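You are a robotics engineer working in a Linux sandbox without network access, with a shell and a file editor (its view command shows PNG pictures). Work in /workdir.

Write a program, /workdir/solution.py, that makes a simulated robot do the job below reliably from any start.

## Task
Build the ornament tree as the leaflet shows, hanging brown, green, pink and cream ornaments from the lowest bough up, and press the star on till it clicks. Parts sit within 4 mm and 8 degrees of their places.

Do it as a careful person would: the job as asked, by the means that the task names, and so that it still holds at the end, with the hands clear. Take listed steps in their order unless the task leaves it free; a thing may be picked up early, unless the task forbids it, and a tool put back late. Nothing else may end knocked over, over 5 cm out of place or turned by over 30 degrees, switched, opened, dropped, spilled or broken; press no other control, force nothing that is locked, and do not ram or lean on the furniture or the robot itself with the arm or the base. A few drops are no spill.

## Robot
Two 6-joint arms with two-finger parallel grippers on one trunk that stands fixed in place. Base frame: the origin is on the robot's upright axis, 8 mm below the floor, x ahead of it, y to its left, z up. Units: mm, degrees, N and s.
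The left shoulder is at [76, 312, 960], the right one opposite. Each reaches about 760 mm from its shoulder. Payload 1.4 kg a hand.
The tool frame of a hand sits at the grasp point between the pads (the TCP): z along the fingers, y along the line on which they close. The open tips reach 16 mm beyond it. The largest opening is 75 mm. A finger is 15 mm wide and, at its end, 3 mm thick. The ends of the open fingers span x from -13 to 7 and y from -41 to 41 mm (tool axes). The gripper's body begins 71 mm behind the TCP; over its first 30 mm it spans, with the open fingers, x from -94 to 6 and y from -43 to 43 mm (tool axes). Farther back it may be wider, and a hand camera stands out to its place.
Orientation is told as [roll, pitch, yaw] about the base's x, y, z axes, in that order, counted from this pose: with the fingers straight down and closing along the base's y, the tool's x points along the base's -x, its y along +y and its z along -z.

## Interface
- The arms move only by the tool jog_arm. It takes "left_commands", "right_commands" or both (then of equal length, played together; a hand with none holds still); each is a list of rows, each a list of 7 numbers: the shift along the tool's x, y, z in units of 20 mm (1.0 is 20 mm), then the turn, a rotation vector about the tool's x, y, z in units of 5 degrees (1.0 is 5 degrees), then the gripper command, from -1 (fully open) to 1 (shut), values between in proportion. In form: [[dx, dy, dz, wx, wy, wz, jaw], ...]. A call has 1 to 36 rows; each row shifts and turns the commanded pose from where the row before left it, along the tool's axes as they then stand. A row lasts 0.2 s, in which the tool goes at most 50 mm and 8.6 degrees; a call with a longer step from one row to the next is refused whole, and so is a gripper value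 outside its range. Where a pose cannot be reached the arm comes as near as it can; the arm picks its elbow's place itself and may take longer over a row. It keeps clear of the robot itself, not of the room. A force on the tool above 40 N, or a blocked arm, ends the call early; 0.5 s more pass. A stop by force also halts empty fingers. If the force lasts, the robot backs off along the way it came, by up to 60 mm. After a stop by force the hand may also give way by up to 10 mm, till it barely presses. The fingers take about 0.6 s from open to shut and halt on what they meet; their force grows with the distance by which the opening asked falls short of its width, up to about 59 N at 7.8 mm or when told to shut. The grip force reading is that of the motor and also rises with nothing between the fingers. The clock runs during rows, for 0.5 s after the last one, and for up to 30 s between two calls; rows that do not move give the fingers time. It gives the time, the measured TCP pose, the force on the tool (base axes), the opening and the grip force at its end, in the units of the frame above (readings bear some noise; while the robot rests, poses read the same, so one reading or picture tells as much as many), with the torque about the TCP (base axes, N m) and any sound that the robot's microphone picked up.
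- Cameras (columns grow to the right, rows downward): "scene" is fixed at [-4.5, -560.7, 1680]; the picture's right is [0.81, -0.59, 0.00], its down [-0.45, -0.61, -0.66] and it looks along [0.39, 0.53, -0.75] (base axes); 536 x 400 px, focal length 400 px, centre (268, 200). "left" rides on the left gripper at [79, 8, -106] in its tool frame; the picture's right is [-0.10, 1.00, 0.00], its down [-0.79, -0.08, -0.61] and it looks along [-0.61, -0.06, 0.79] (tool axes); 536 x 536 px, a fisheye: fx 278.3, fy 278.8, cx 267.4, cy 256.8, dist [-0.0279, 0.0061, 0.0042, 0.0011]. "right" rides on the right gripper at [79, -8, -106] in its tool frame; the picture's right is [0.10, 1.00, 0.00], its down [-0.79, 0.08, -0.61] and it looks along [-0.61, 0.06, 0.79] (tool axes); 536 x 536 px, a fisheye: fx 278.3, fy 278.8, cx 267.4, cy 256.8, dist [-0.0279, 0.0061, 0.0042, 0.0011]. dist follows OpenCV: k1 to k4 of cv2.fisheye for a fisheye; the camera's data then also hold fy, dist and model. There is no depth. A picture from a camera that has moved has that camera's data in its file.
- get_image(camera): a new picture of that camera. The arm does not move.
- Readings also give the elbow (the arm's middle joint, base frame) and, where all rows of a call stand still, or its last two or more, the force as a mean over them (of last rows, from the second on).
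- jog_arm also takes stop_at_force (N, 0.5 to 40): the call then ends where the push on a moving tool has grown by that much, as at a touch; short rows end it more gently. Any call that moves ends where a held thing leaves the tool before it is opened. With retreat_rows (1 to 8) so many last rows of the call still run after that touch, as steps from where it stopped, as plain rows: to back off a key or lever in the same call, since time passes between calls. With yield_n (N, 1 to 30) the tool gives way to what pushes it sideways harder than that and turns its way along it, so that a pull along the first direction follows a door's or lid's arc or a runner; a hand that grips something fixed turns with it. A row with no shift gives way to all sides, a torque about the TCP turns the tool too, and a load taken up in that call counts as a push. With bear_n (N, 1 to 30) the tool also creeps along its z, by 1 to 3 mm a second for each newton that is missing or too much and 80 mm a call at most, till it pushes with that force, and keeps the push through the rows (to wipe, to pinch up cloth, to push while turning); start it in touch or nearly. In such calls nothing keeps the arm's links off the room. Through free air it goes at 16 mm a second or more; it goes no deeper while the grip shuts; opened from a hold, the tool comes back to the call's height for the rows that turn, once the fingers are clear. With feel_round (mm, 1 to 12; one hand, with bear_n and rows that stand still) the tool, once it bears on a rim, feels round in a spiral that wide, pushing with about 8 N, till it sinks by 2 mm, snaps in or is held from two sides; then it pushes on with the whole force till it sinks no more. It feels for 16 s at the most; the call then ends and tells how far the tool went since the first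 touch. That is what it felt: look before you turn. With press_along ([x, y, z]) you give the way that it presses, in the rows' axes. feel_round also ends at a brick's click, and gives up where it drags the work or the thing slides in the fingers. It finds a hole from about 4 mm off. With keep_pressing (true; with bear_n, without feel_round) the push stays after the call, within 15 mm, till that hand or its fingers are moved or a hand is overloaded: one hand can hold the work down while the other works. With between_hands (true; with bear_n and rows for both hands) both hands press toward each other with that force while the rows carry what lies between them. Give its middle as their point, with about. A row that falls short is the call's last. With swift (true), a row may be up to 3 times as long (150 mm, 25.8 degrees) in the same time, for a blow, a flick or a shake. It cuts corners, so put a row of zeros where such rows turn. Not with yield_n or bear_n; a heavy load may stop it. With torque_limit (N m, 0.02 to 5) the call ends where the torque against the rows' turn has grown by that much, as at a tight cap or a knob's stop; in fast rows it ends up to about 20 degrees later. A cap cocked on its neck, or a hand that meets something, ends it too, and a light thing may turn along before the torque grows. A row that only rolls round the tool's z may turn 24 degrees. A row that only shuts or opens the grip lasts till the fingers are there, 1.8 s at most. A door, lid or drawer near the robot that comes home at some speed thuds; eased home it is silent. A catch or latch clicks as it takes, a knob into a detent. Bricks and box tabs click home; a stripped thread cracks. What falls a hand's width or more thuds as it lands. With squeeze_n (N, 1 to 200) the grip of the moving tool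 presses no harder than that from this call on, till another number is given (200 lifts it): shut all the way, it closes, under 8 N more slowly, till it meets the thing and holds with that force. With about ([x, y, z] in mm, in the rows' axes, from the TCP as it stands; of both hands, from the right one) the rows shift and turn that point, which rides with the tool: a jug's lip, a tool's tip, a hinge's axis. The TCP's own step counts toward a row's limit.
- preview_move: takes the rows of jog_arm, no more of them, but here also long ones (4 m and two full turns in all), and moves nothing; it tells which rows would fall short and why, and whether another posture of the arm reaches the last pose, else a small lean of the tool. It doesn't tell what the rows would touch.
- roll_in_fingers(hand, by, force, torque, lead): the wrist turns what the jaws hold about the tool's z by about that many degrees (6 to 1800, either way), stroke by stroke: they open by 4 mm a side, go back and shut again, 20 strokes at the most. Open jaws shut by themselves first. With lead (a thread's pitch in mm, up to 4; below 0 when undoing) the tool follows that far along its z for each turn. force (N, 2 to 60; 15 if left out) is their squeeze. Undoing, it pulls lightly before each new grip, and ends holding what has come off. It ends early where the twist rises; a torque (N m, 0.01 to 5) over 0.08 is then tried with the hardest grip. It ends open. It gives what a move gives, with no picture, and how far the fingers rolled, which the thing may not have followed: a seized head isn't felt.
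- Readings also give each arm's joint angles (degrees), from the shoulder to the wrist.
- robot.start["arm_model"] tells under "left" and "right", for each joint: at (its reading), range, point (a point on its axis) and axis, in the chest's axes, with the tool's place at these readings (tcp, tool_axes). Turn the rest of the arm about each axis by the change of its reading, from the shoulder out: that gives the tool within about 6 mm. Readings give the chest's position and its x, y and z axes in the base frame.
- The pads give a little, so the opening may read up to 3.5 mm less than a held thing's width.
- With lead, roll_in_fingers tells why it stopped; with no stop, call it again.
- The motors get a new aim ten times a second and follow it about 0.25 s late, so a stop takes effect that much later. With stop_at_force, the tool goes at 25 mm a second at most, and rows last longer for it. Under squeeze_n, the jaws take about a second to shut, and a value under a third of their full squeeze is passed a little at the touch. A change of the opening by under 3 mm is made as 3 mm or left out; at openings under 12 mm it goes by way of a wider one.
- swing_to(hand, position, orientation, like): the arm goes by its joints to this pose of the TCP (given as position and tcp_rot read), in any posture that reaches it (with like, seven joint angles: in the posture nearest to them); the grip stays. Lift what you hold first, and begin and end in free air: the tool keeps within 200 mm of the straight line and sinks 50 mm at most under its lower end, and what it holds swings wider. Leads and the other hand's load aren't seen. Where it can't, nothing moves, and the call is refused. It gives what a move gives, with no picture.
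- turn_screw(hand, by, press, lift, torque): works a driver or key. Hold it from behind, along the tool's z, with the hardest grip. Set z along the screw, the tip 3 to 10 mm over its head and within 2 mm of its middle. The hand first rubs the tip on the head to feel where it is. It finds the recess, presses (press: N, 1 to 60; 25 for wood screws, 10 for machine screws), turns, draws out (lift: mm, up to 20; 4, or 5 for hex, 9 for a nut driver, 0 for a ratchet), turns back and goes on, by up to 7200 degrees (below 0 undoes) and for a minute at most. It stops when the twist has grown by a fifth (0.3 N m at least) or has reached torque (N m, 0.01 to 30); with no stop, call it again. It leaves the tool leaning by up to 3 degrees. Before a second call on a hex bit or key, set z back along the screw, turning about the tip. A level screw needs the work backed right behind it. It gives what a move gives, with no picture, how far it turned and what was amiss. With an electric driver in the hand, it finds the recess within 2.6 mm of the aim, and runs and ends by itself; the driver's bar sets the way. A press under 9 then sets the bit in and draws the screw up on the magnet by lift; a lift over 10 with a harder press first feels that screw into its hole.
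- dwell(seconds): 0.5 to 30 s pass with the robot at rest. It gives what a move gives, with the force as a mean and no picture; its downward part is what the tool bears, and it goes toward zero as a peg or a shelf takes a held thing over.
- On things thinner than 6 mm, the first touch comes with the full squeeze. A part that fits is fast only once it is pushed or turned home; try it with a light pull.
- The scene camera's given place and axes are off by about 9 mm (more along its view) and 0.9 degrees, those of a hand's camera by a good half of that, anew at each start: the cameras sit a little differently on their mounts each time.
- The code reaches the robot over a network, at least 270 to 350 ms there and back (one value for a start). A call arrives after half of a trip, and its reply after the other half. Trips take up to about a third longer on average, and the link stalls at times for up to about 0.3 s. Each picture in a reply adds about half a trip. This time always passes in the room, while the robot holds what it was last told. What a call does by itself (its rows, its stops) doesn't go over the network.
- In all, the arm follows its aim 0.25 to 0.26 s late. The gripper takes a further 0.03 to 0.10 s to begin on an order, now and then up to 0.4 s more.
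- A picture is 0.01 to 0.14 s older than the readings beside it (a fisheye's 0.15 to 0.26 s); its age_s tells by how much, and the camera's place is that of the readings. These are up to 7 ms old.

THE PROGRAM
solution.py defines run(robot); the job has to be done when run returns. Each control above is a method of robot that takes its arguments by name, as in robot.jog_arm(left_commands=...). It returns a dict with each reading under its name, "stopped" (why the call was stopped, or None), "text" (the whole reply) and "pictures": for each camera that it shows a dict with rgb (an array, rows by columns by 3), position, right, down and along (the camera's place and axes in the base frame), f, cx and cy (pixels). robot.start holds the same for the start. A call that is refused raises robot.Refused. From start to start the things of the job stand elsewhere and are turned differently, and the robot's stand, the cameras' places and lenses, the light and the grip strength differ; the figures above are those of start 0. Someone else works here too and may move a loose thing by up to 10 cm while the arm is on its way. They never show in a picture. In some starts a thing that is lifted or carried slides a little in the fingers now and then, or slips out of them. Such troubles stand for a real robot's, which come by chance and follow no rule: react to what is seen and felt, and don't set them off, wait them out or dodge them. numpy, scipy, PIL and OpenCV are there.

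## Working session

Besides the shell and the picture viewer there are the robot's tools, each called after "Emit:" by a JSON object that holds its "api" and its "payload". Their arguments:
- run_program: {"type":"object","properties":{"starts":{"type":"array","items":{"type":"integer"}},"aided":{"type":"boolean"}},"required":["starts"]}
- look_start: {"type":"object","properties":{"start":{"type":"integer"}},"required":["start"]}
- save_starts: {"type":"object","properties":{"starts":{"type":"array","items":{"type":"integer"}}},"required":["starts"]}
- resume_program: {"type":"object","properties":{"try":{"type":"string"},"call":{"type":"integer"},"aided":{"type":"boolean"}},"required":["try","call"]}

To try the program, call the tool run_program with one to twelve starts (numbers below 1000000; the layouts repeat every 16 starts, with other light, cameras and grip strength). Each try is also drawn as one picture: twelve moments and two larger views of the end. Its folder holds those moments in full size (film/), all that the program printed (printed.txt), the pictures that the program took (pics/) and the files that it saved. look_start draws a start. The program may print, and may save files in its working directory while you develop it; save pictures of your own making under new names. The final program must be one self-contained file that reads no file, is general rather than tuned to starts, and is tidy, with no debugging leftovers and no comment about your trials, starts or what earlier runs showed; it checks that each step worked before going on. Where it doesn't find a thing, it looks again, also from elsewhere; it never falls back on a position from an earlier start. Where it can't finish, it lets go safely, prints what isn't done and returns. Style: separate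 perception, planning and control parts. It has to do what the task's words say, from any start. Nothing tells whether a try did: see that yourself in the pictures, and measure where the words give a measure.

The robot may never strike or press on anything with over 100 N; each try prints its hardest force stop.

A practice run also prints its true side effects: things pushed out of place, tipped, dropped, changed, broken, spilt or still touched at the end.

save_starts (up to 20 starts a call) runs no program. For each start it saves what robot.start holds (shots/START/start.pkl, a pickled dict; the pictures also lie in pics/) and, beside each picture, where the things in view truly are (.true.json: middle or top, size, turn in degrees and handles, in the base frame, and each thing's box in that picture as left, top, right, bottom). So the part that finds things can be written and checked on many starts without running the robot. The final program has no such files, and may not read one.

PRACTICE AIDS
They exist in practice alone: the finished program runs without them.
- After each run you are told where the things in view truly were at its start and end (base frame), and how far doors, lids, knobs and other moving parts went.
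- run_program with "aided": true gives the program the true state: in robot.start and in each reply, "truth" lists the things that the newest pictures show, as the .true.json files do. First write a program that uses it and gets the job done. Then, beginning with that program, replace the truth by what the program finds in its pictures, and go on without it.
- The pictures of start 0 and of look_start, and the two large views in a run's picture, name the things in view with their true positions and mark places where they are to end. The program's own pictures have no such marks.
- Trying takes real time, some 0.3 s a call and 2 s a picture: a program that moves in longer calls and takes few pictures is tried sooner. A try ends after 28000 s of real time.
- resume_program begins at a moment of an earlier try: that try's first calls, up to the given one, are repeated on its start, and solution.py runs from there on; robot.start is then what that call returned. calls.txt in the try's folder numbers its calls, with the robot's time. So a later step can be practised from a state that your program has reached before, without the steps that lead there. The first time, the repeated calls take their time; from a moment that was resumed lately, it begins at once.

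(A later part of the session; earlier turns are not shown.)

```bash
cd /workdir && cat src/a_core.py src/b_cam.py src/c_cal.py
```

```text
"""Builds the ornament tree: trunk, crossed boughs, beads, ornaments and star.

The file has five parts: geometry and arm model, perception, planning, control
and the job itself.  Lengths are in mm, angles in degrees, poses 4x4 matrices.
"""
import copy
import itertools
import re
from dataclasses import dataclass, field, replace
from functools import cache, cached_property, partial

import cv2
import numpy as np
from scipy import linalg, ndimage, sparse
from scipy.sparse.csgraph import connected_components
from scipy.spatial import ConvexHull
from scipy.spatial.distance import cdist
from scipy.spatial.transform import Rotation

# =============================================================================
# Geometry and arm model
# =============================================================================

HANDS = ("left", "right")
EX, EY, EZ = np.eye(3)


class Setback(Exception):
    """A step did not work out; it may be tried again."""


def norm(v):
    return np.linalg.norm(v, axis=-1)


def unit(v):
    v = np.asarray(v, float)
    return v / (norm(v)[..., None] + 1e-12)


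def dot(a, b):
    return (a * b).sum(-1)


def angle(a, b):
    return np.degrees(np.arccos(np.clip(dot(unit(a), unit(b)), -1, 1)))


def wrap(degrees, period=360.0):
    return (degrees + period / 2) % period - period / 2


def bearing(v):
    return np.degrees(np.arctan2(v[..., 1], v[..., 0]))


def skew(v):
    return np.cross(np.eye(3), np.asarray(v, float)[..., None, :])


def rotation(vector):
    """Matrices of rotation vectors."""
    vector = np.radians(vector)
    size = norm(vector)[..., None, None] + 1e-12
    k = skew(vector) / size
    return np.eye(3) + np.sin(size) * k + (1 - np.cos(size)) * (k @ k)


def rotation_vector(matrix):
    flat = Rotation.from_matrix(matrix[..., :3, :3].reshape(-1, 3, 3))
    return flat.as_rotvec(degrees=True).reshape(matrix.shape[:-2] + (3,))


def frame(place=(0, 0, 0), axes=np.eye(3)):
    place, axes = np.asarray(place, float), np.asarray(axes, float)
    pose = np.zeros(np.broadcast_shapes(place.shape[:-1], axes.shape[:-2]) + (4, 4))
    pose[..., :3, :3], pose[..., :3, 3], pose[..., 3, 3] = axes, place, 1
    return pose


def turn(axis, degrees):
    return frame(axes=rotation(np.asarray(degrees, float)[..., None] * axis))


def inverse(pose):
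    back = np.swapaxes(pose[..., :3, :3], -1, -2)
    return frame(-(back @ pose[..., :3, 3:])[..., 0], back)


def apply(pose, points):
    """Points (n, 3) carried by poses (..., 4, 4), as (..., n, 3); or one point by one pose."""
    points = np.asarray(points, float)
    shift = pose[..., None, :3, 3] if points.ndim > 1 else pose[..., :3, 3]
    return points @ np.swapaxes(pose[..., :3, :3], -1, -2) + shift


def nudged(pose, twist):
    """The pose shifted by twist[:3] and turned about its own origin by twist[3:]."""
    twist = np.asarray(twist, float)
    return frame(pose[..., :3, 3] + twist[..., :3], rotation(twist[..., 3:]) @ pose[..., :3, :3])


def twist_between(start, end):
    return np.concatenate([end[..., :3, 3] - start[..., :3, 3], rotation_vector(end @ inverse(start))], -1)


def raised(pose, height):
    return frame(np.asarray(height, float)[..., None] * EZ) @ pose


def upright(pose):
    """The pose with its z made vertical, by the shorter way."""
    return frame(pose[:3, 3], axes_along(EZ * np.sign(pose[2, 2]), pose[:3, 0]))


def straight(start, end, step=20.0, turn_step=5.0):
    """Poses along the straight way from start (left out) to end."""
    twist = twist_between(start, end)
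    count = int(np.ceil(max(norm(twist[:3]) / step, norm(twist[3:]) / turn_step, 1)))
    return nudged(start, np.arange(1, count + 1)[:, None] / count * twist)


def axes_along(z, x_hint=EX):
    """Axes with the given z and an x as near to the hint as may be."""
    z = unit(z)
    y = unit(np.cross(z, x_hint) + 1e-6 * np.cross(z, [0.3, 0.8, 0.5]))
    return np.stack([np.cross(y, z), y, z + 0 * y], -1)


class ArmModel:
    """Kinematics of one arm with the errors that calibration finds.

    "Readings" are the motors' angles; "joints" are the links' true angles.
    """

    LOW = np.array([-148.0, -88, 2, -88, 2, -118])
    HIGH = np.array([173.0, 118, 175, 88, 178, 118])
    TOOL = frame([166.3, 0, -44], [[0, 0, 1], [0, 1, 0], [-1, 0, 0]])
    DEGREES_PER_NM = np.array([0.14, 0.14, 0.14, 2.9, 3.4, 3.4])
    # Name: (usual value, spread) of each group of errors.
    ERRORS = {
        "offset": ([0] * 6, [1.5, 1, 1, 2, 1.5, 2.5]),
        "sag": ([0.04, 0.04, 0.25, 0.25], [0.02, 0.02, 0.08, 0.08]),
        "play": ([0.11, 0.11], [0.04, 0.04]),
        "base": ([0] * 3, [7, 7, 7]),
        "lean": ([0] * 2, [0.1, 0.1]),
        "length": ([0] * 3, [0.7, 0.7, 0.4]),
        "mount": ([0] * 6, [5, 3, 6, 0.6, 0.6, 0.6]),
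        "lens": ([0] * 3, [0.2, 0.2, 0.2]),
    }
    USUAL = np.concatenate([usual for usual, _ in ERRORS.values()])
    SPREAD = np.concatenate([spread for _, spread in ERRORS.values()])

    def __init__(self, hand, errors=USUAL):
        self.side = 1 if hand == "left" else -1
        self.set_errors(errors)

    def set_errors(self, errors):
        self.errors = np.array(errors, float)
        ends = np.cumsum([len(usual) for usual, _ in self.ERRORS.values()])
        self.error = dict(zip(self.ERRORS, np.split(self.errors, ends[:-1])))
        self.base = frame([60, 300 * self.side, 960] + self.error["base"], rotation([*self.error["lean"], 0]))
        self.upper, self.fore, self.wrist = [264, 245, 74.1] + self.error["length"]

    def links(self, joints):
        """Poses of shoulder, upper arm, forearm, the two wrist links and the tool."""
        q = np.moveaxis(np.asarray(joints, float), -1, 0)
        shoulder = self.base @ turn(EZ, -self.side * q[0])
        upper = shoulder @ frame([20, 0, 0]) @ turn(EY, q[1])
        fore = upper @ frame([0, 0, self.upper]) @ turn(EY, q[2] - 90)
        wrist = fore @ frame([self.fore, 0, 60]) @ turn(EY, q[3])
        swivel = wrist @ frame([self.wrist, 0, 0]) @ turn(EZ, self.side * (q[4] - 90))
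        return shoulder, upper, fore, wrist, swivel, swivel @ turn(EX, -self.side * q[5]) @ self.TOOL

    def tool(self, joints):
        return self.links(joints)[-1]

    def solve(self, tool):
        """Joints for tool poses; NaN where they are too far."""
        swivel = inverse(self.base) @ tool @ inverse(self.TOOL)
        heading = bearing(swivel[..., :3, 3])
        m = turn(EZ, -heading) @ swivel
        pitch = np.arctan2(-m[..., 2, 0], m[..., 0, 0])
        yaw = np.arcsin(np.clip(m[..., 1, 0], -1, 1))
        roll = np.arctan2(-m[..., 1, 2], m[..., 1, 1])
        out = m[..., 0, 3] - 20 - self.wrist * np.cos(pitch)
        up = m[..., 2, 3] + self.wrist * np.sin(pitch)
        a, b = self.upper, np.hypot(self.fore, 60)
        cosine = (out ** 2 + up ** 2 - a * a - b * b) / (2 * a * b)
        bend = np.arccos(np.where(abs(cosine) <= 1, cosine, np.nan))
        lift = np.arctan2(out, up) - np.arctan2(b * np.sin(bend), a + b * np.cos(bend))
        lift, elbow, pitch, yaw, roll = np.degrees([lift, bend + np.arctan2(60, self.fore), pitch, yaw, roll])
        return np.stack([-self.side * heading, lift, elbow, pitch - lift - elbow + 90,
                         90 + self.side * yaw, -self.side * roll], -1)

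    def slack(self, joints):
        """Degrees left to the nearest joint limit or to a nearly straight elbow."""
        readings = joints - self.error["offset"]
        left = np.minimum(readings - self.LOW, self.HIGH - readings).min(-1)
        return np.nan_to_num(np.minimum(left, (joints[..., 2] - 22) / 3), nan=-99)

    def deflection(self, joints):
        """Joints less readings: offsets, and sag and play under the links' weights."""
        links = self.links(joints)
        weights = [(14.4, [0, 0, 132]), (9.8, [122, 0, 30]), (4.6, [37, 0, 0]), (3.9, [20, 0, 0]), (7.4, [-44, 0, -95])]
        torque = np.zeros(np.shape(joints))
        for k, axis in enumerate([EY, EY, EY, self.side * EZ], 1):
            lever = sum(weight * (apply(link, centre) - links[k][..., :3, 3])
                        for link, (weight, centre) in zip(links[k:], weights[k - 1:]))
            torque[..., k] = dot(np.cross(lever, -EZ), links[k][..., :3, :3] @ axis) / 1000
        return (self.error["offset"] + torque * [0, *self.error["sag"], 0]
                + np.tanh(torque / 0.05) * [0, 0, 0, *self.error["play"], 0])

    def give(self, joints):
        """How far the command has to lead each soft joint for the tool to press down with one newton."""
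        sink = self.tool(joints)[..., None, 2, 3] - self.tool(joints[..., None, :] + np.degrees(1e-3) * np.eye(6))[..., 2, 3]
        return sink * self.DEGREES_PER_NM

    def joints(self, readings):
        return readings + self.deflection(readings)

    def readings(self, joints):
        return joints - self.deflection(joints - self.deflection(joints))


@dataclass
class Block:
    """An obstacle: a box, or a cylinder about z, grown by a radius."""

    pose: np.ndarray
    half: tuple = (0, 0, 0)
    radius: float = 0.0
    cylinder: bool = False

    def distance(self, points):
        local = abs((points - self.pose[:3, 3]) @ self.pose[:3, :3])
        if self.cylinder:
            beyond = np.stack([norm(local[..., :2]) - self.half[0], local[..., 2] - self.half[2]], -1)
        else:
            beyond = local - self.half
        return norm(np.maximum(beyond, 0)) + np.minimum(beyond.max(-1), 0) - self.radius

    def carried(self, pose):
        return Block(pose @ self.pose, self.half, self.radius, self.cylinder)


class Cluster:
    """An obstacle made of spheres (x, y, z, radius)."""

    def __init__(self, spheres):
        self.centres, self.radii = spheres[:, :3], spheres[:, 3]
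        self.half, self.radius = np.ptp(self.centres, axis=0) / 2, self.radii.max()
        self.pose = frame(self.centres.min(0) + self.half)

    def distance(self, points):
        return (cdist(points, self.centres) - self.radii).min(-1)


def box(low, high):
    return Block(frame(np.add(low, high) / 2), np.subtract(high, low) / 2)


# =============================================================================
# Perception: pictures and calibration
# =============================================================================

# Tool frame, y counted from the inner face: the edge that the camera sees of a fingertip, and a finger's corners.
FINGERTIP = np.array([[-43.3, 1.76, -28.5], [-15, -0.1, 2.5], [-4, 0.15, 15.3],
                      [5, 0.2, 14.6], [8.3, 1.5, 12.5], [8.4, 6.5, -15.4]])
FINGER_CORNERS = np.vstack([FINGERTIP, [[9, 23, -55], [11, 23, -70], [12, 2, -70], [-70, 3, -65], [-70, 23, -70]]])
# Spread and usual values of the logarithms of brightness, red over green, and green over blue.
MATERIALS = {
    "table": ((0.24, 0.02, 0.025), (0.0, -0.085, 0.115)),
    "board": ((0.22, 0.02, 0.022), (0.05, 0.11, 0.17)),
    "wood": ((0.3, 0.03, 0.033), (0.25, 0.14, 0.265), (-0.2, 0.18, 0.3), (0.7, 0.08, 0.22)),
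    "walnut": ((0.27, 0.03, 0.027), (-0.25, 0.2, 0.135), (-0.15, 0.27, 0.19), (-0.7, 0.22, 0.15), (-0.4, 0.16, 0.1)),
    "fir": ((0.35, 0.04, 0.04), (-0.5, -0.21, 0.2)),
    "gold": ((0.25, 0.035, 0.06), (0.3, 0.15, 0.5), (-0.15, 0.15, 0.45), (0.55, 0.07, 0.38), (0.75, 0.0, 0.27)),
    "brown": ((0.27, 0.04, 0.035), (-1.08, 0.115, 0.08)),
    "green": ((0.28, 0.03, 0.035), (-0.8, -0.07, 0.135)),
    "pink": ((0.38, 0.06, 0.035), (-0.7, 0.4, 0.02)),
    "cream": ((0.35, 0.022, 0.025), (-0.45, 0.06, 0.105)),
    "hole": ((0.4, 0.15, 0.15), (-1.4, 0.05, 0.15)),
}
# How far serrated and pleated outlines stray from their smooth models.
ROUGHNESS = {"fir": 0.8, "brown": 0.5, "green": 0.5, "pink": 0.5, "cream": 0.5}
YELLOW = np.float32([0.4, 0.6, -1])


def hand_pieces(hand, opening):
    """Corners of the convex pieces of a gripper that block a camera's view."""
    side, half = (1 if hand == "left" else -1), opening / 2
    spans = [((-5, 10), (side * (half + 21), side * (half - 36)), (-67, -76)),
             ((-90, 4), (-45, 45), (-74, -93)), ((-70, -16), (-29, 29), (-90, -190))]
    fingers = [(FINGER_CORNERS + half * EY) * [1, sign, 1] for sign in (1, -1)]
    return fingers + [np.array(list(itertools.product(*span))) for span in spans]


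def tones(rgb):
    red, green, blue = np.moveaxis(np.log(rgb + 1e-3), -1, 0)
    return np.stack([(red + green + blue) / 3, red - green, green - blue], -1)


def along_line(corners, spacing):
    """Evenly spread points on a polyline, and its direction at each."""
    steps = np.diff(corners, axis=0)
    ends = np.cumsum(norm(steps))
    count = max(2, round(ends[-1] / spacing))
    run = (np.arange(count) + 0.5) * ends[-1] / count
    leg = np.searchsorted(ends, run)
    return corners[leg + 1] - (ends[leg] - run)[:, None] * unit(steps[leg]), unit(steps[leg])


def sample(image, pixels):
    """Interpolated values of an image at pixels (..., 2); zero outside it."""
    flat = np.asarray(pixels, np.float32).reshape(-1, 2)
    padded = np.pad(flat, ((0, 1024 - len(flat) % 1024), (0, 0))).reshape(-1, 1024, 2)
    values = cv2.remap(image, padded, None, cv2.INTER_LINEAR).reshape((-1,) + image.shape[2:])
    return values[:len(flat)].reshape(np.shape(pixels)[:-1] + image.shape[2:])


def stated_camera(data):
    u, _, v = np.linalg.svd(np.column_stack([data["right"], data["down"], data["along"]]))
    return frame(data["position"], u @ v)


class Picture:
    """A hand camera's picture, placed by the calibrated model of its arm."""

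    def __init__(self, hand, data, mount, opening, model):
        self.hand, self.mount, self.opening = hand, mount, opening
        self.rgb = np.ascontiguousarray(data["rgb"], np.uint8)
        self.stated_lens = np.array([data["f"], data["fy"], data["cx"], data["cy"]])
        self.distortion = np.r_[np.asarray(data["dist"])[::-1], 1]
        self.readings = ArmModel(hand).solve(stated_camera(data) @ inverse(mount))
        self.place(model)

    def place(self, model):
        self.tool = model.tool(model.joints(self.readings))
        self.pose = self.tool @ nudged(self.mount, model.error["mount"])
        self.lens = self.stated_lens + model.error["lens"][[0, 0, 1, 2]]
        vars(self).pop("free", None)

    def move_to(self, pose):
        self.tool, self.pose = pose @ inverse(self.pose) @ self.tool, pose

    def twin(self):
        """A copy that shares the image data and may be moved by itself."""
        twin = copy.copy(self)
        twin.free, twin.colours, twin.likeness = self.free, self.colours, self.likeness
        return twin

    @property
    def eye(self):
        return self.pose[:3, 3]

    def project(self, points):
        local = (points - self.eye) @ self.pose[:3, :3]
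        off_axis = norm(local[..., :2]) + 1e-9
        theta = np.arctan2(off_axis, local[..., 2])
        scale = theta * np.polyval(self.distortion, theta ** 2) / off_axis
        return local[..., :2] * scale[..., None] * self.lens[:2] + self.lens[2:]

    def rays(self, pixels):
        flat = (np.asarray(pixels, float) - self.lens[2:]) / self.lens[:2]
        theta = radius = norm(flat)[..., None] + 1e-9
        for _ in range(6):
            theta = radius / np.polyval(self.distortion, theta ** 2)
        return np.concatenate([flat / radius * np.sin(theta), np.cos(theta)], -1) @ self.pose[:3, :3].T

    @cached_property
    def free(self):
        """Mask of the pixels that show the room rather than the hand or the lens's rim."""
        mask = np.zeros(self.rgb.shape[:2], np.uint8)
        cv2.circle(mask, np.int32(self.lens[2:]), 288, 1, -1)
        for corners in hand_pieces(self.hand, self.opening):
            edges = [np.linspace(a, b, 5) for a, b in itertools.combinations(corners, 2)]
            pixels = self.project(apply(self.tool, np.concatenate(edges)))
            cv2.fillConvexPoly(mask, cv2.convexHull(np.int32(np.round(pixels))), 0)
        return mask

    @cached_property
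    def colours(self):
        """The picture with the grey wrist made neutral and the table's green at one brightness."""
        wrist = self.rgb[400:520, 220:300].mean((0, 1)) + 8
        neutral = np.float32((self.rgb + 8.0) * wrist.mean() / wrist)
        tone = tones(cv2.blur(neutral, (7, 7)))
        table = (self.free > 0) & (norm(tone[..., 1:] - [-0.09, 0.12]) < 0.025)
        level = np.exp(np.percentile(tone[table, 0], 60)) if table.sum() > 1500 else 1.5 * wrist.mean()
        return cv2.GaussianBlur(np.float32(neutral / level), (0, 0), 0.7)

    @cached_property
    def likeness(self):
        """For each material, how well each pixel's colour fits it, from 0 to 255."""
        tone = tones(self.colours)
        misfits = {name: np.min([(tone - np.float32(mean)) ** 2 @ np.float32(spread) ** -2 for mean in means], 0)
                   for name, (spread, *means) in MATERIALS.items()}
        least = np.min([misfit for name, misfit in misfits.items() if name != "hole"], 0)
        maps = {name: np.uint8(255 * np.exp(-np.maximum(misfit - least, 0) / 4 - (misfit / 14) ** 2))
                for name, misfit in misfits.items()}
        ridge = cv2.morphologyEx(self.colours @ YELLOW, cv2.MORPH_TOPHAT, np.ones((7, 7), np.uint8))
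        maps["wire"] = np.uint8(255 * cv2.GaussianBlur(cv2.dilate(np.clip(ridge / 0.12 - 0.5, 0, 1), None), (0, 0), 1))
        return maps


def keypoints(picture):
    grey = cv2.cvtColor(picture.rgb, cv2.COLOR_RGB2GRAY)
    mask = cv2.erode(picture.free, np.ones((35, 35), np.uint8))
    found, descriptors = cv2.SIFT_create(2500, contrastThreshold=0.012).detectAndCompute(grey, mask)
    small = [k for k, point in enumerate(found) if point.size < 14]
    if not small:
        return np.zeros((0, 2)), np.zeros((0, 128))
    descriptors = descriptors[small]
    return np.array([found[k].pt for k in small]) - 0.25, np.sqrt(descriptors / descriptors.sum(1, keepdims=True))


def match_keypoints(first, second, rays_first, rays_second):
    """Index pairs of mutually best descriptors that fit one rigid motion."""
    if min(len(first), len(second)) < 14:
        return np.zeros((0, 2), int)
    distance = np.sqrt(np.maximum(2 - 2 * first @ second.T, 0))
    best, nearest = distance.argmin(1), np.partition(distance, 1, axis=1)
    clear = (nearest[:, 0] < 0.78 * nearest[:, 1]) & (distance.argmin(0)[best] == np.arange(len(best)))
    pairs = np.column_stack([np.flatnonzero(clear), best[clear]])
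    if len(pairs) < 14:
        return pairs[:0]
    a, b = rays_first[pairs[:, 0]], rays_second[pairs[:, 1]]
    _, fits = cv2.findEssentialMat(a[:, :2] / a[:, 2:], b[:, :2] / b[:, 2:], np.eye(3), cv2.RANSAC, 0.999, 0.004)
    return pairs[fits.ravel() > 0] if fits is not None and np.count_nonzero(fits) >= 12 else pairs[:0]


def sum_by(index, values):
    total = np.zeros((index.max() + 1,) + values.shape[1:])
    np.add.at(total, index, values)
    return total


def landmarks(pictures):
    """Points seen in several pictures: their places, and picture, point and pixel of each sighting."""
    pixels, descriptors = zip(*map(keypoints, pictures))
    rays = [picture.rays(uv) for picture, uv in zip(pictures, pixels)]
    local = [ray @ picture.pose[:3, :3] for picture, ray in zip(pictures, rays)]
    first = np.cumsum([0] + [len(uv) for uv in pixels])
    pairs = np.concatenate([match_keypoints(descriptors[i], descriptors[j], local[i], local[j]) + first[[i, j]]
                            for i, j in itertools.combinations(range(len(pictures)), 2)])
    _, point = connected_components(sparse.coo_matrix((np.ones(len(pairs)), pairs.T), (first[-1],) * 2), False)
    view = np.repeat(np.arange(len(pictures)), np.diff(first))
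    rays, eyes = np.concatenate(rays), np.array([picture.eye for picture in pictures])[view]
    weight = np.ones(len(view))
    for _ in range(6):
        across = (np.eye(3) - rays[:, :, None] * rays[:, None]) * weight[:, None, None]
        normal = sum_by(point, across) + 1e-9 * np.eye(3)
        places = np.linalg.solve(normal, sum_by(point, across @ eyes[..., None]))[..., 0]
        miss = angle(places[point] - eyes, rays)
        weight = 1 / (1 + (miss / 2) ** 2)
    firm = np.linalg.eigvalsh(normal)[:, 0] > 0.002 * sum_by(point, weight)
    keep = (miss < 8) & (firm & (sum_by(point, 1.0 * (miss < 4)) >= 3))[point]
    kept, point = np.unique(point[keep], return_inverse=True)
    return places[kept], view[keep], point, np.concatenate(pixels)[keep]


def model_slopes(picture, errors):
    """How a picture's pose (6), lens (3) and mount (6) change with each error of its arm."""
    states = []
    for changed in np.vstack([errors, errors + 0.01 * np.eye(len(errors))]):
        model = ArmModel(picture.hand, changed)
        pose = model.tool(model.joints(picture.readings)) @ nudged(picture.mount, model.error["mount"])
        states.append((pose, np.r_[model.error["lens"], model.error["mount"]]))
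    poses, rest = map(np.array, zip(*states))
    return np.column_stack([twist_between(poses[0], poses[1:]), rest[1:] - rest[0]]).T / 0.01


def pixel_slopes(picture, points):
    """Pixels of points, and their slopes by the point's place and by the camera's pose and lens."""
    pixels = picture.project(points)
    by_place = np.stack([picture.project(points + 0.01 * axis) - pixels for axis in np.eye(3)], -1) / 0.01
    by_turn = by_place @ skew(np.radians(points - picture.eye))
    by_lens = np.stack([(pixels - picture.lens[2:]) / picture.lens[:2], 0 * pixels + [1, 0], 0 * pixels + [0, 1]], -1)
    return pixels, by_place, np.concatenate([-by_place, by_turn, by_lens], -1)


def finger_misses(pictures, reach):
    """How far the open fingertips' edges are drawn off the seen ones, and the slopes by mount and lens."""
    grey = cv2.GaussianBlur(np.float32(np.mean([picture.rgb.mean(2) for picture in pictures], 0)), (0, 0), 0.7)
    picture, offsets = pictures[0], np.arange(-reach, reach, 0.1)
    rows, misses = [], []
    for sign in (1, -1):
        edge = apply(picture.tool, (FINGERTIP + picture.opening / 2 * EY) * [1, sign, 1])
        points, tangents = along_line(edge, 3)
        pixels, _, slopes = pixel_slopes(picture, points)
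        outward = unit(picture.project(points + 0.1 * tangents) - pixels)[:, ::-1] * [sign, -sign]
        inside, outside = (sample(grey, pixels[:, None] + outward[:, None] * (offsets[:, None] + d)) for d in (-0.7, 0.7))
        miss = -offsets[(outside - inside).argmax(1)]
        weight = 1.2 / np.sqrt(1 + (6 * miss / reach) ** 2)
        slopes = (outward[:, None] @ slopes)[:, 0] * weight[:, None]
        axes = picture.tool[:3, :3]
        rows.append(np.column_stack([slopes[:, :3] @ axes, slopes[:, 3:6] @ axes, slopes[:, 6:]]))
        misses.append(miss * weight)
    return np.concatenate(rows), np.concatenate(misses)


def block_rows(values, columns, width):
    shape = (values.shape[0] * values.shape[1], width * values.shape[2])
    return sparse.bsr_matrix((values, columns, np.arange(len(values) + 1)), shape).tocsr()


class Calibration:
    """Fits both arms' errors to the landmarks and finger outlines in a set of pictures."""

    SIZE = len(ArmModel.USUAL)

    def __init__(self, pictures, models):
        self.pictures, self.models = pictures, models
        self.places, self.view, self.point, self.seen = landmarks(pictures)
        if len(self.places) < 30:
            raise Setback("too few landmarks to calibrate by")
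        count, size = len(pictures), self.SIZE
        # Besides its arm's errors, each picture has a small shift and turn and some play in the first joint.
        spread = np.r_[ArmModel.SPREAD, ArmModel.SPREAD, np.tile([0.4] * 3 + [0.04] * 3 + [0.11], count)]
        self.state = np.r_[models["left"].errors, models["right"].errors, np.zeros(7 * count)]
        self.stiffness = np.diag(spread ** -2.0)
        self.pull = self.stiffness @ np.r_[ArmModel.USUAL, ArmModel.USUAL, np.zeros(7 * count)]
        self.chain = np.zeros((count, 9, len(spread)))
        for k, picture in enumerate(pictures):
            slopes, first = model_slopes(picture, models[picture.hand].errors), HANDS.index(picture.hand) * size
            self.chain[k, :, first:first + size] = slopes[:9]
            self.chain[k, :6, 2 * size + 7 * k:2 * size + 7 * k + 7] = np.column_stack([np.eye(6), slopes[:6, 0]])
        for tolerance in (12, 8, 6, 4, 3, 2, 1.5, 1, 1, 0.7, 0.7):
            self.improve(tolerance)
        hands = np.array([picture.hand for picture in pictures])[self.view]
        shared = np.intersect1d(*(self.point[(hands == hand) & (self.miss < 1)] for hand in HANDS))
        if np.median(self.miss) > 1 or len(shared) < 20:
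            raise Setback("the pictures do not agree with one another")

    def level(self, tilt, pictures):
        """Takes out the tilt with which an upright thing showed in some of the pictures."""
        rows = self.chain[[picture in pictures for picture in self.pictures], 3:5].mean(0) / 0.02
        self.stiffness += rows.T @ rows
        self.pull += rows.T @ (rows @ self.state - tilt[:2] / 0.02)
        for tolerance in (0.7, 1, 0.7, 0.7):
            self.improve(tolerance)

    def improve(self, tolerance):
        parts = [pixel_slopes(picture, self.places[self.point[self.view == k]]) for k, picture in enumerate(self.pictures)]
        pixels, by_place, by_camera = map(np.concatenate, zip(*parts))
        self.miss = norm(pixels - self.seen)
        weight = (2 / np.sqrt(1 + (self.miss / tolerance) ** 2))[:, None, None]
        by_place, residual, count = by_place * weight, ((pixels - self.seen) * weight[:, 0]).ravel(), len(self.places)
        cameras = block_rows(by_camera * weight, self.view, len(self.pictures))
        points = block_rows(by_place, self.point, count)
        spread = np.linalg.inv(sum_by(self.point, np.swapaxes(by_place, 1, 2) @ by_place) + 1e-4 * np.eye(3))
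        freedom, coupling = block_rows(spread, np.arange(count), count), cameras.T @ points
        flat = self.chain.reshape(-1, len(self.state))
        normal = flat.T @ ((cameras.T @ cameras - coupling @ freedom @ coupling.T) @ flat) + self.stiffness
        slope = flat.T @ (cameras.T @ residual - coupling @ (freedom @ (points.T @ residual)))
        for k, hand in enumerate(HANDS, 1):
            rows, misses = finger_misses([p for p in self.pictures if p.hand == hand], 3 + 2 * tolerance)
            own = slice(k * self.SIZE - 9, k * self.SIZE)
            normal[own, own] += rows.T @ rows
            slope[own] += rows.T @ misses
        step = -np.linalg.solve(normal, slope + self.stiffness @ self.state - self.pull)
        self.places = self.places - (freedom @ (points.T @ residual + coupling.T @ (flat @ step))).reshape(-1, 3)
        self.state += step
        self.cloud = self.places[(sum_by(self.point, 1.0 * (self.miss < 1)) >= 3) & (np.trace(spread, 0, 1, 2) < 50)]
        for k, hand in enumerate(HANDS):
            self.models[hand].set_errors(self.state[k * self.SIZE:(k + 1) * self.SIZE])
        for picture, chain in zip(self.pictures, self.chain):
            picture.place(self.models[picture.hand])
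            picture.move_to(nudged(picture.pose, chain[:6, 2 * self.SIZE:] @ self.state[2 * self.SIZE:]))
```

```bash
cd /workdir && cat src/d_fit.py src/e_kit.py
```

```text
# =============================================================================
# Perception: fitting shapes to pictures
# =============================================================================

# How far (shift, turn) a picture's reckoned pose may be off.
EXACT, STEADY, ROAMING, OTHER_ARM = (0.01, 0.01), (0.7, 0.1), (1.5, 0.3), (4.5, 0.4)


class Solid:
    """A convex piece of a shape."""

    def __init__(self, material, corners):
        hull = ConvexHull(corners)
        self.material, self.corners = material, hull.points[hull.vertices]
        self.planes = np.unique(hull.equations.round(4), axis=0)
        self.centre = (self.corners.min(0) + self.corners.max(0)) / 2
        self.radius = norm(self.corners - self.centre).max()

    def entry(self, eye, rays):
        """How far each ray goes before it enters; infinite if it passes by."""
        distance = np.full(len(rays), np.inf)
        near = np.flatnonzero(norm(np.cross(self.centre - eye, rays)) < self.radius)
        slope = rays[near] @ self.planes[:, :3].T + 1e-12
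        crossing = -(self.planes[:, :3] @ eye + self.planes[:, 3]) / slope
        enter, leave = np.where(slope < 0, crossing, 0).max(1), np.where(slope > 0, crossing, np.inf).min(1)
        distance[near] = np.where(enter < leave, enter, np.inf)
        return distance


def silhouette(corners, eye, spacing):
    """Points on the outline of a convex piece, and the outward direction at each."""
    local = (corners - eye) @ axes_along(unit(corners - eye).mean(0))
    order = cv2.convexHull(np.float32(1000 * local[:, :2] / local[:, 2:]), returnPoints=False).ravel()
    points, tangents = along_line(corners[np.r_[order, order[0]]], spacing)
    return points, unit(np.cross(tangents, points - eye))


@dataclass(eq=False)
class Shape:
    """How a thing looks: convex solids, gold wires, the rims of dark holes and upright creases."""

    solids: list
    wires: list = ()
    holes: list = ()
    creases: list = ()

    def marks(self, eye, spacing):
        """(material, points, outward directions) of the lines that an eye could see."""
        marks = [(solid.material, *silhouette(solid.corners, eye, spacing)) for solid in self.solids if solid.material]
        for wire in self.wires:
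            points, tangents = along_line(wire, spacing / 2)
            marks.append(("wire", points, unit(np.cross(tangents, points - eye))))
        for rim, other in zip(self.holes, self.holes[::-1]):
            points, outward = silhouette(rim, eye, spacing / 2)
            beyond = eye + (points - eye) * (other[0, 2] - eye[2]) / (rim[0, 2] - eye[2])
            through = (abs(beyond[:, :2]).max(1) < other[0, 0]) & (other is not rim)
            marks.append(("edge", points[through], outward[through]))
            if angle(eye - rim.mean(0), rim.mean(0)) < 64 and through.mean() < 0.7:
                marks.append(("hole", points[~through], outward[~through]))
        for crease in self.creases:
            if abs(wrap(bearing(eye) - bearing(crease[0]))) < 33:
                points, tangents = along_line(crease, spacing)
                marks.append(("edge", points, unit(np.cross(tangents, points - eye))))
        return marks


@dataclass
class Guess:
    """A shape's supposed pose and its spread (shift, turn) along some axes; fitting tells what share of its lines were seen."""

    shape: Shape
    pose: np.ndarray
    spread: tuple = (0.01,) * 6
    axes: np.ndarray = field(default_factory=lambda: np.eye(3))
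    support: float = 0.0
    seen: dict = field(default_factory=dict)

    @property
    def merit(self):
        return np.mean([self.support, *self.seen.values()])


def hand_screen(picture):
    """The hand that took a picture, as a thing that hides others."""
    return Guess(Shape([Solid("", corners) for corners in hand_pieces(picture.hand, picture.opening)]), picture.tool)


def visible_marks(guess, guesses, picture):
    """A guess's marks that nothing hides and that stand out from what lies behind them."""
    eye = apply(inverse(guess.pose), picture.eye)
    for material, points, outward in guess.shape.marks(eye, np.clip(norm(eye) / 90, 1.3, 3.5)):
        beside = apply(guess.pose, points + 0.5 * outward)
        rays, depth = unit(beside - picture.eye), norm(beside - picture.eye)
        clear = (sample(picture.free, picture.project(beside)) > 0) & (depth > 35)
        for other in guesses if clear.any() else ():
            local = apply(inverse(other.pose), picture.eye), rays @ other.pose[:3, :3]
            for solid in other.shape.solids:
                leeway = {solid.material: 60, "hole": -5, "edge": -18 if guess.shape.holes else -2}.get(material, 1)
                clear &= solid.entry(*local) > depth + leeway
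        if clear.any():
            yield material, points[clear], outward[clear]


def find_lines(picture, material, pixels, across, scale, reach):
    """Offset (in pixels) and strength of the best edge or wire within reach on each search line."""
    half = np.clip(1.2 * scale + 1.3, 2, 10)
    span = int(2 * reach + 2 * half) + 8
    offsets = np.arange(-span, span + 1) / 2
    lines = pixels[:, None] + across[:, None] * offsets[:, None]
    aside = across[:, None, ::-1] * [0.7, -0.7]
    colours = (sample(picture.colours, lines + aside) + sample(picture.colours, lines - aside)) / 2

    def at(values, offset):
        return np.roll(values, -round(2 * offset), 1)

    if material == "wire":
        yellow = ndimage.gaussian_filter1d(colours @ YELLOW, max(scale, 0.8), 1)
        response = yellow - (at(yellow, half) + at(yellow, -half)) / 2
        rise = np.maximum(yellow - np.maximum(at(yellow, half), at(yellow, -half)), 0)
        strength = rise ** 2 / (rise ** 2 + 0.07 ** 2)
    else:
        step = at(colours, 1) - at(colours, -1)
        response = norm(step - 0.55 * step.mean(-1, keepdims=True))
        contrast = response / (colours.mean(-1) + 0.5)
        strength = contrast ** 2 / (contrast ** 2 + 0.05 ** 2)
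    if material in MATERIALS:
        like = sample(picture.likeness[material], lines) / 255
        inside, outside = (at(like, -1.5) + at(like, -2.5)) / 2, (at(like, 2) + at(like, 3)) / 2
        strength *= np.sqrt(inside) * (step.sum(-1) > 0 if material == "hole" else 1 - 0.75 * outside)
    free = sample(picture.free, lines) > 0
    before, after = at(response, -0.5), at(response, 0.5)
    strength *= (response > before) & (response >= after) & at(free, 2.5) & at(free, -2.5) & (abs(offsets) <= reach)
    best = np.arange(len(pixels)), (strength * np.exp(-(offsets / reach) ** 2)).argmax(1)
    shift = (after - before)[best] / (4 * (2 * response - before - after)[best] + 1e-9)
    return offsets[best[1]] + np.clip(shift, -0.25, 0.25), strength[best]


def fit(guesses, pictures, reach, wobble=STEADY):
    """Moves the guesses till their lines lie on those of the pictures; gives each picture's corrected pose."""
    first, starts = 6 * len(guesses), [guess.pose for guess in guesses]
    swell = first + 6 * len(pictures)
    # The state holds a twist for each guess and each picture, and by how much blur swells each outline.
    spreads = [*(guess.spread for guess in guesses), np.broadcast_to(wobble, (len(pictures), 2)).repeat(3),
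               [0.1] * len(guesses) * len(pictures)]
    stiffness = np.diag(np.concatenate(spreads) ** -2.0)
    axes = linalg.block_diag(*(guess.axes for guess in guesses for _ in range(2)))
    stiffness[:first, :first] = axes @ stiffness[:first, :first] @ axes.T
    state, views = np.zeros(len(stiffness)), [picture.twin() for picture in pictures]
    reaches = np.repeat(np.geomspace(reach, 1.0, 2 + int(np.log2(reach))), 3)
    for round_, reach in enumerate(reaches):
        if round_ % 3 == 0:
            marks = [(g, v, *mark) for g, guess in enumerate(guesses) for v, view in enumerate(views)
                     for mark in visible_marks(guess, guesses, view)]
        normal, slope = stiffness.copy(), -stiffness @ state
        tally = [{} for _ in guesses]
        for g, v, material, points, outward in marks:
            pose, view = guesses[g].pose, views[v]
            places = apply(pose, points)
            pixels, by_place, by_camera = pixel_slopes(view, places)
            along = (by_place @ np.cross(outward @ pose[:3, :3].T, places - view.eye)[..., None])[..., 0]
            across = unit(along[:, ::-1] * [-1, 1])
            scales = view.lens[0] / norm(places - view.eye)
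            scale = np.median(scales)
            within = np.clip(reach * scale, 2.0, 40)
            miss, strength = find_lines(view, material, pixels, across, scale, within)
            rows = np.zeros((len(miss), len(state)))
            by_shift = (across[:, None] @ by_place)[:, 0]
            rows[:, 6 * g:6 * g + 6] = np.hstack([by_shift, np.cross(np.radians(places - pose[:3, 3]), by_shift)])
            rows[:, first + 6 * v:first + 6 * v + 6] = (across[:, None] @ by_camera)[:, 0, :6]
            rows[:, swell + g * len(views) + v] = material not in ("wire", "hole", "edge")
            noise = np.hypot(0.65, ROUGHNESS.get(material, 0.15) * scales)
            weight = strength / (1 + (miss / np.maximum(within / 3, noise)) ** 2) / noise ** 2
            normal += rows.T @ (rows * weight[:, None])
            slope += rows.T @ (weight * miss)
            hits = (strength > 0.25) * np.exp(-0.3 * (miss / noise) ** 2)
            tally[g][material] = tally[g].get(material, 0) + np.array([hits.sum(), len(hits)])
        state += np.linalg.solve(normal, slope)
        for g, guess in enumerate(guesses):
            guess.pose = nudged(starts[g], state[6 * g:6 * g + 6])
        for v, view in enumerate(views):
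            view.move_to(nudged(pictures[v].pose, state[first + 6 * v:first + 6 * v + 6]))
        state[swell:] = 0
    for g, guess in enumerate(guesses):
        hits, count = sum(tally[g].values(), np.array([0, 5]))
        guess.support = hits / count
        guess.seen = {material: hits / (count + 3) for material, (hits, count) in tally[g].items() if material != "edge"}
    return views


def best_fit(rivals, pictures, reach, wobble=STEADY, screens=()):
    """The one of several guesses at the same thing that fits best."""
    for guess in rivals:
        fit([guess, *screens], pictures, reach, wobble)
    return max(rivals, key=lambda guess: guess.merit)


# =============================================================================
# Perception: the kit
# =============================================================================

POST, PIN, DISC, DOME, BOARD, RAIL = 225.0, 16.0, 16.0, 5.5, 18.0, 8.0
RING_HEIGHT, RING_RADIUS = 42.0, 12.0
# A hook's root, dip and tip, from the end of the bough.
HOOK = np.array([[0, 0, 4.4], [13.4, 0, -1], [27, 0, 7]])
STAR_TUBE = 44.0
# How far a square hole can turn on the post.
PLAY = 3.0
SEAT, SEAT_ROWS, SEAT_COLUMNS = 8.0, (-111, -37, 37, 111), (90, 10)
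BOARD_HALF = (141.0, 136.0, BOARD / 2)
LEAFLET = (430.0, 330.0)


def circle(radius, count=24):
    return radius * rotation(np.linspace(0, 360, count + 1)[:, None] * EZ)[:, :, 0]


def lathe(*profile):
    return np.concatenate([circle(1.005 * radius) + height * EZ for radius, height in profile])


def globe(radius, height=0.0):
    return lathe(*((radius * np.cos(a), height + radius * np.sin(a)) for a in np.radians(np.linspace(-89, 89, 9))))


def mirrored(*corners):
    return np.array([np.multiply(c, signs) for c in corners for signs in itertools.product((1.0, -1.0), repeat=3)])


def square_holes(height):
    rims = mirrored((5.2, 5.2, height - 1.2))
    return [rims[::2], rims[1::2]]


def drum(radius, low, high, rounding=0.0):
    return Block(frame([0, 0, (low + high) / 2]), np.subtract([radius, radius, (high - low) / 2], rounding), rounding, True)


def spread_out(points, count):
    chosen, away = [], norm(points)
    for _ in range(count):
        chosen.append(points[away.argmax()])
        away = np.minimum(away, norm(points - chosen[-1])) if len(chosen) > 1 else norm(points - chosen[0])
    return np.array(chosen)


def leaning(tilts, spins):
    return turn(EY, tilts)[:, None] @ turn(EZ, spins)


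@dataclass(eq=False)
class Kind:
    """A kind of part, in a frame that stands upright on the finished tree."""

    name: str
    family: str
    shape: Shape
    blocks: list
    spheres: np.ndarray
    alike: np.ndarray
    rests: np.ndarray
    height: float = 0.0

    @property
    def material(self):
        return self.shape.solids[0].material

    @property
    def turned(self):
        """Whether only its square hole tells how it is spun."""
        return self.family in ("trunk", "bead")

    @property
    def lookalikes(self):
        """Turns that leave the outline much the same."""
        if self.family == "bough":
            return turn(EX, [0, 90, 180, 270])
        return turn(EZ, {"ornament": [0, 45, 90, -45], "star": [0]}.get(self.family, [0, 30, -30]))

    @cached_property
    def corners(self):
        return np.concatenate([solid.corners for solid in self.shape.solids] + list(self.shape.wires))

    @cached_property
    def probes(self):
        """Points within the part, by the material that they should show, and points just outside it."""
        random, inside = np.random.default_rng(0), {}
        points = random.uniform(self.corners.min(0) - 8, self.corners.max(0) + 8, (8000, 3))
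        depths = [(points @ solid.planes[:, :3].T + solid.planes[:, 3]).max(1) for solid in self.shape.solids]
        for material in dict.fromkeys(solid.material for solid in self.shape.solids):
            depth = np.min([d for d, solid in zip(depths, self.shape.solids) if solid.material == material], 0)
            inside[material] = spread_out(points[(depth < -1.5) & (depth > -6)], 60 if material == self.material else 10)
        if self.shape.wires:
            inside["wire"] = np.concatenate([along_line(wire, 4)[0] for wire in self.shape.wires])
        return inside, spread_out(points[abs(np.min(depths, 0) - 4) < 1.5], 90)

    def lowest(self, pose):
        return apply(pose, self.corners)[..., 2].min(-1)


def bough(name, length):
    hooks = [(HOOK + length * EX) * [sign, 1, 1] for sign in (1, -1)]
    shape = Shape([Solid("fir", mirrored((16, 12, 5.8), (length, 5.5, 5.8)))], hooks, square_holes(6.3))
    blocks = [Block(frame(), (16 + share * (length - 16), 14 - 6.5 * share, 6)) for share in (0.25, 0.5, 0.75, 1)]
    spheres = [(x, 0, 0, 7) for x in np.linspace(-length - 21, length + 21, int(length / 5) + 5)]
    return Kind(name, "bough", shape, blocks + [Block(frame(3 * EZ), (length + 28, 1, 5))], np.array(spheres),
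                turn(EZ, [0, 180]), leaning((0, 90, 180), [90]), 12.0)


def ornament(name, material, body):
    ring = circle(RING_RADIUS, 32)[:, ::-1] + RING_HEIGHT * EZ
    blocks = [Block(frame(), radius=22), Block(frame(25 * EZ), radius=6),
              drum(13, -1.5, 1.5).carried(frame(RING_HEIGHT * EZ) @ turn(EY, 90))]
    spheres = np.array([(0, 0, 0, 22), (0, 0, 25, 6), *((*point, 2) for point in ring[:-1:4])])
    return Kind(name, "ornament", Shape([Solid(material, body), Solid("wood", globe(6, 25))], [ring]), blocks, spheres,
                turn(EZ, [0, 180]), leaning((0, 35, 70, 101, 124), range(0, 180, 15)))


def star():
    kite = np.array([(x, y, z) for y in (4.9, -4.9) for x, z in ((0, 30), (8.2, 11.3), (-8.2, 11.3), (0, -14))])
    solids = [Solid("gold", apply(turn(EY, 72 * k), kite)) for k in range(5)]
    solids.append(Solid("gold", lathe((4.8, -8), (9.9, -20), (9.9, -STAR_TUBE))))
    points = [turn(EY, 72 * k) @ frame(19 * EZ) for k in range(5)]
    blocks = [drum(10, -STAR_TUBE, -10), Block(frame(), (12, 5, 12)), *(Block(pose, (0, 0, 7), 5) for pose in points)]
    spheres = [(0, 0, -35, 10.5), (0, 0, -22, 10), (0, 0, 0, 8), *((*apply(pose, 5 * EZ), 6) for pose in points)]
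    return Kind("star", "star", Shape(solids, holes=[circle(3.7) - (STAR_TUBE - 1) * EZ]), blocks, np.array(spheres),
                turn(EZ, [0, 180]), leaning((55, 75, 95, 115), (55, 75, 90, 90, 105, 125)))


QUARTERS = turn(EZ, [0, 90, 180, 270])
STAND = Shape([Solid("wood", mirrored((5, 5, POST / 2)) - POST / 2 * EZ), Solid("wood", lathe((3.45, 0), (3.45, PIN))),
               Solid("walnut", lathe((22, DOME - POST), (77, -POST), (80, -POST - 3), (80, -POST - 12)))],
              creases=list(apply(QUARTERS, np.array([[5, 5, -POST], [5, 5, -3]]))))
STAND_BLOCKS = [drum(7, -POST, PIN), drum(80, -POST - DISC, -POST), drum(55, -POST, DOME - POST)]
TRUNK = Kind("trunk", "trunk", Shape([Solid("walnut", lathe((19, -32.5), (13.9, 32.5)))], holes=square_holes(32.5)),
             [drum(19, -32.5, -10), drum(17.3, -10, 10), drum(15.8, 10, 32.5)],
             np.array([(0, 0, -15, 19), (0, 0, 0, 17), (0, 0, 18, 16.0)]), QUARTERS, leaning((0, 94.5, 180), range(0, 90, 10)), 65.0)
BARREL = lathe(*((r, sign * z) for sign in (1, -1) for r, z in ((15.4, 0), (14.9, 6), (13.4, 12), (10.2, 17.6))))
BEAD = Kind("bead", "bead", Shape([Solid("wood", BARREL)], holes=square_holes(17.5)), [drum(15.5, -17.5, 17.5, 6)],
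            np.array([(0, 0, 3, 15.5), (0, 0, -3, 15.5)]), np.concatenate([QUARTERS, QUARTERS @ turn(EX, 180)]),
            leaning((0, 90), range(0, 90, 10)), 35.0)
BOUGHS = [bough("longest bough", 97), bough("long bough", 79), bough("short bough", 59), bough("shortest bough", 41)]
DROP = lathe((1, -22), (14.3, -14), (21.4, -5), (20.8, 3), (12.7, 12), (1, 21))
ORNAMENTS = [ornament("brown ball", "brown", globe(21.7)), ornament("green ball", "green", globe(21.7)),
             ornament("pink drop", "pink", DROP), ornament("cream drop", "cream", DROP)]
STAR = star()
KIT = {STAR: 1, BEAD: 3, **dict.fromkeys(BOUGHS, 1), TRUNK: 1, **dict.fromkeys(ORNAMENTS[::-1], 2)}
```

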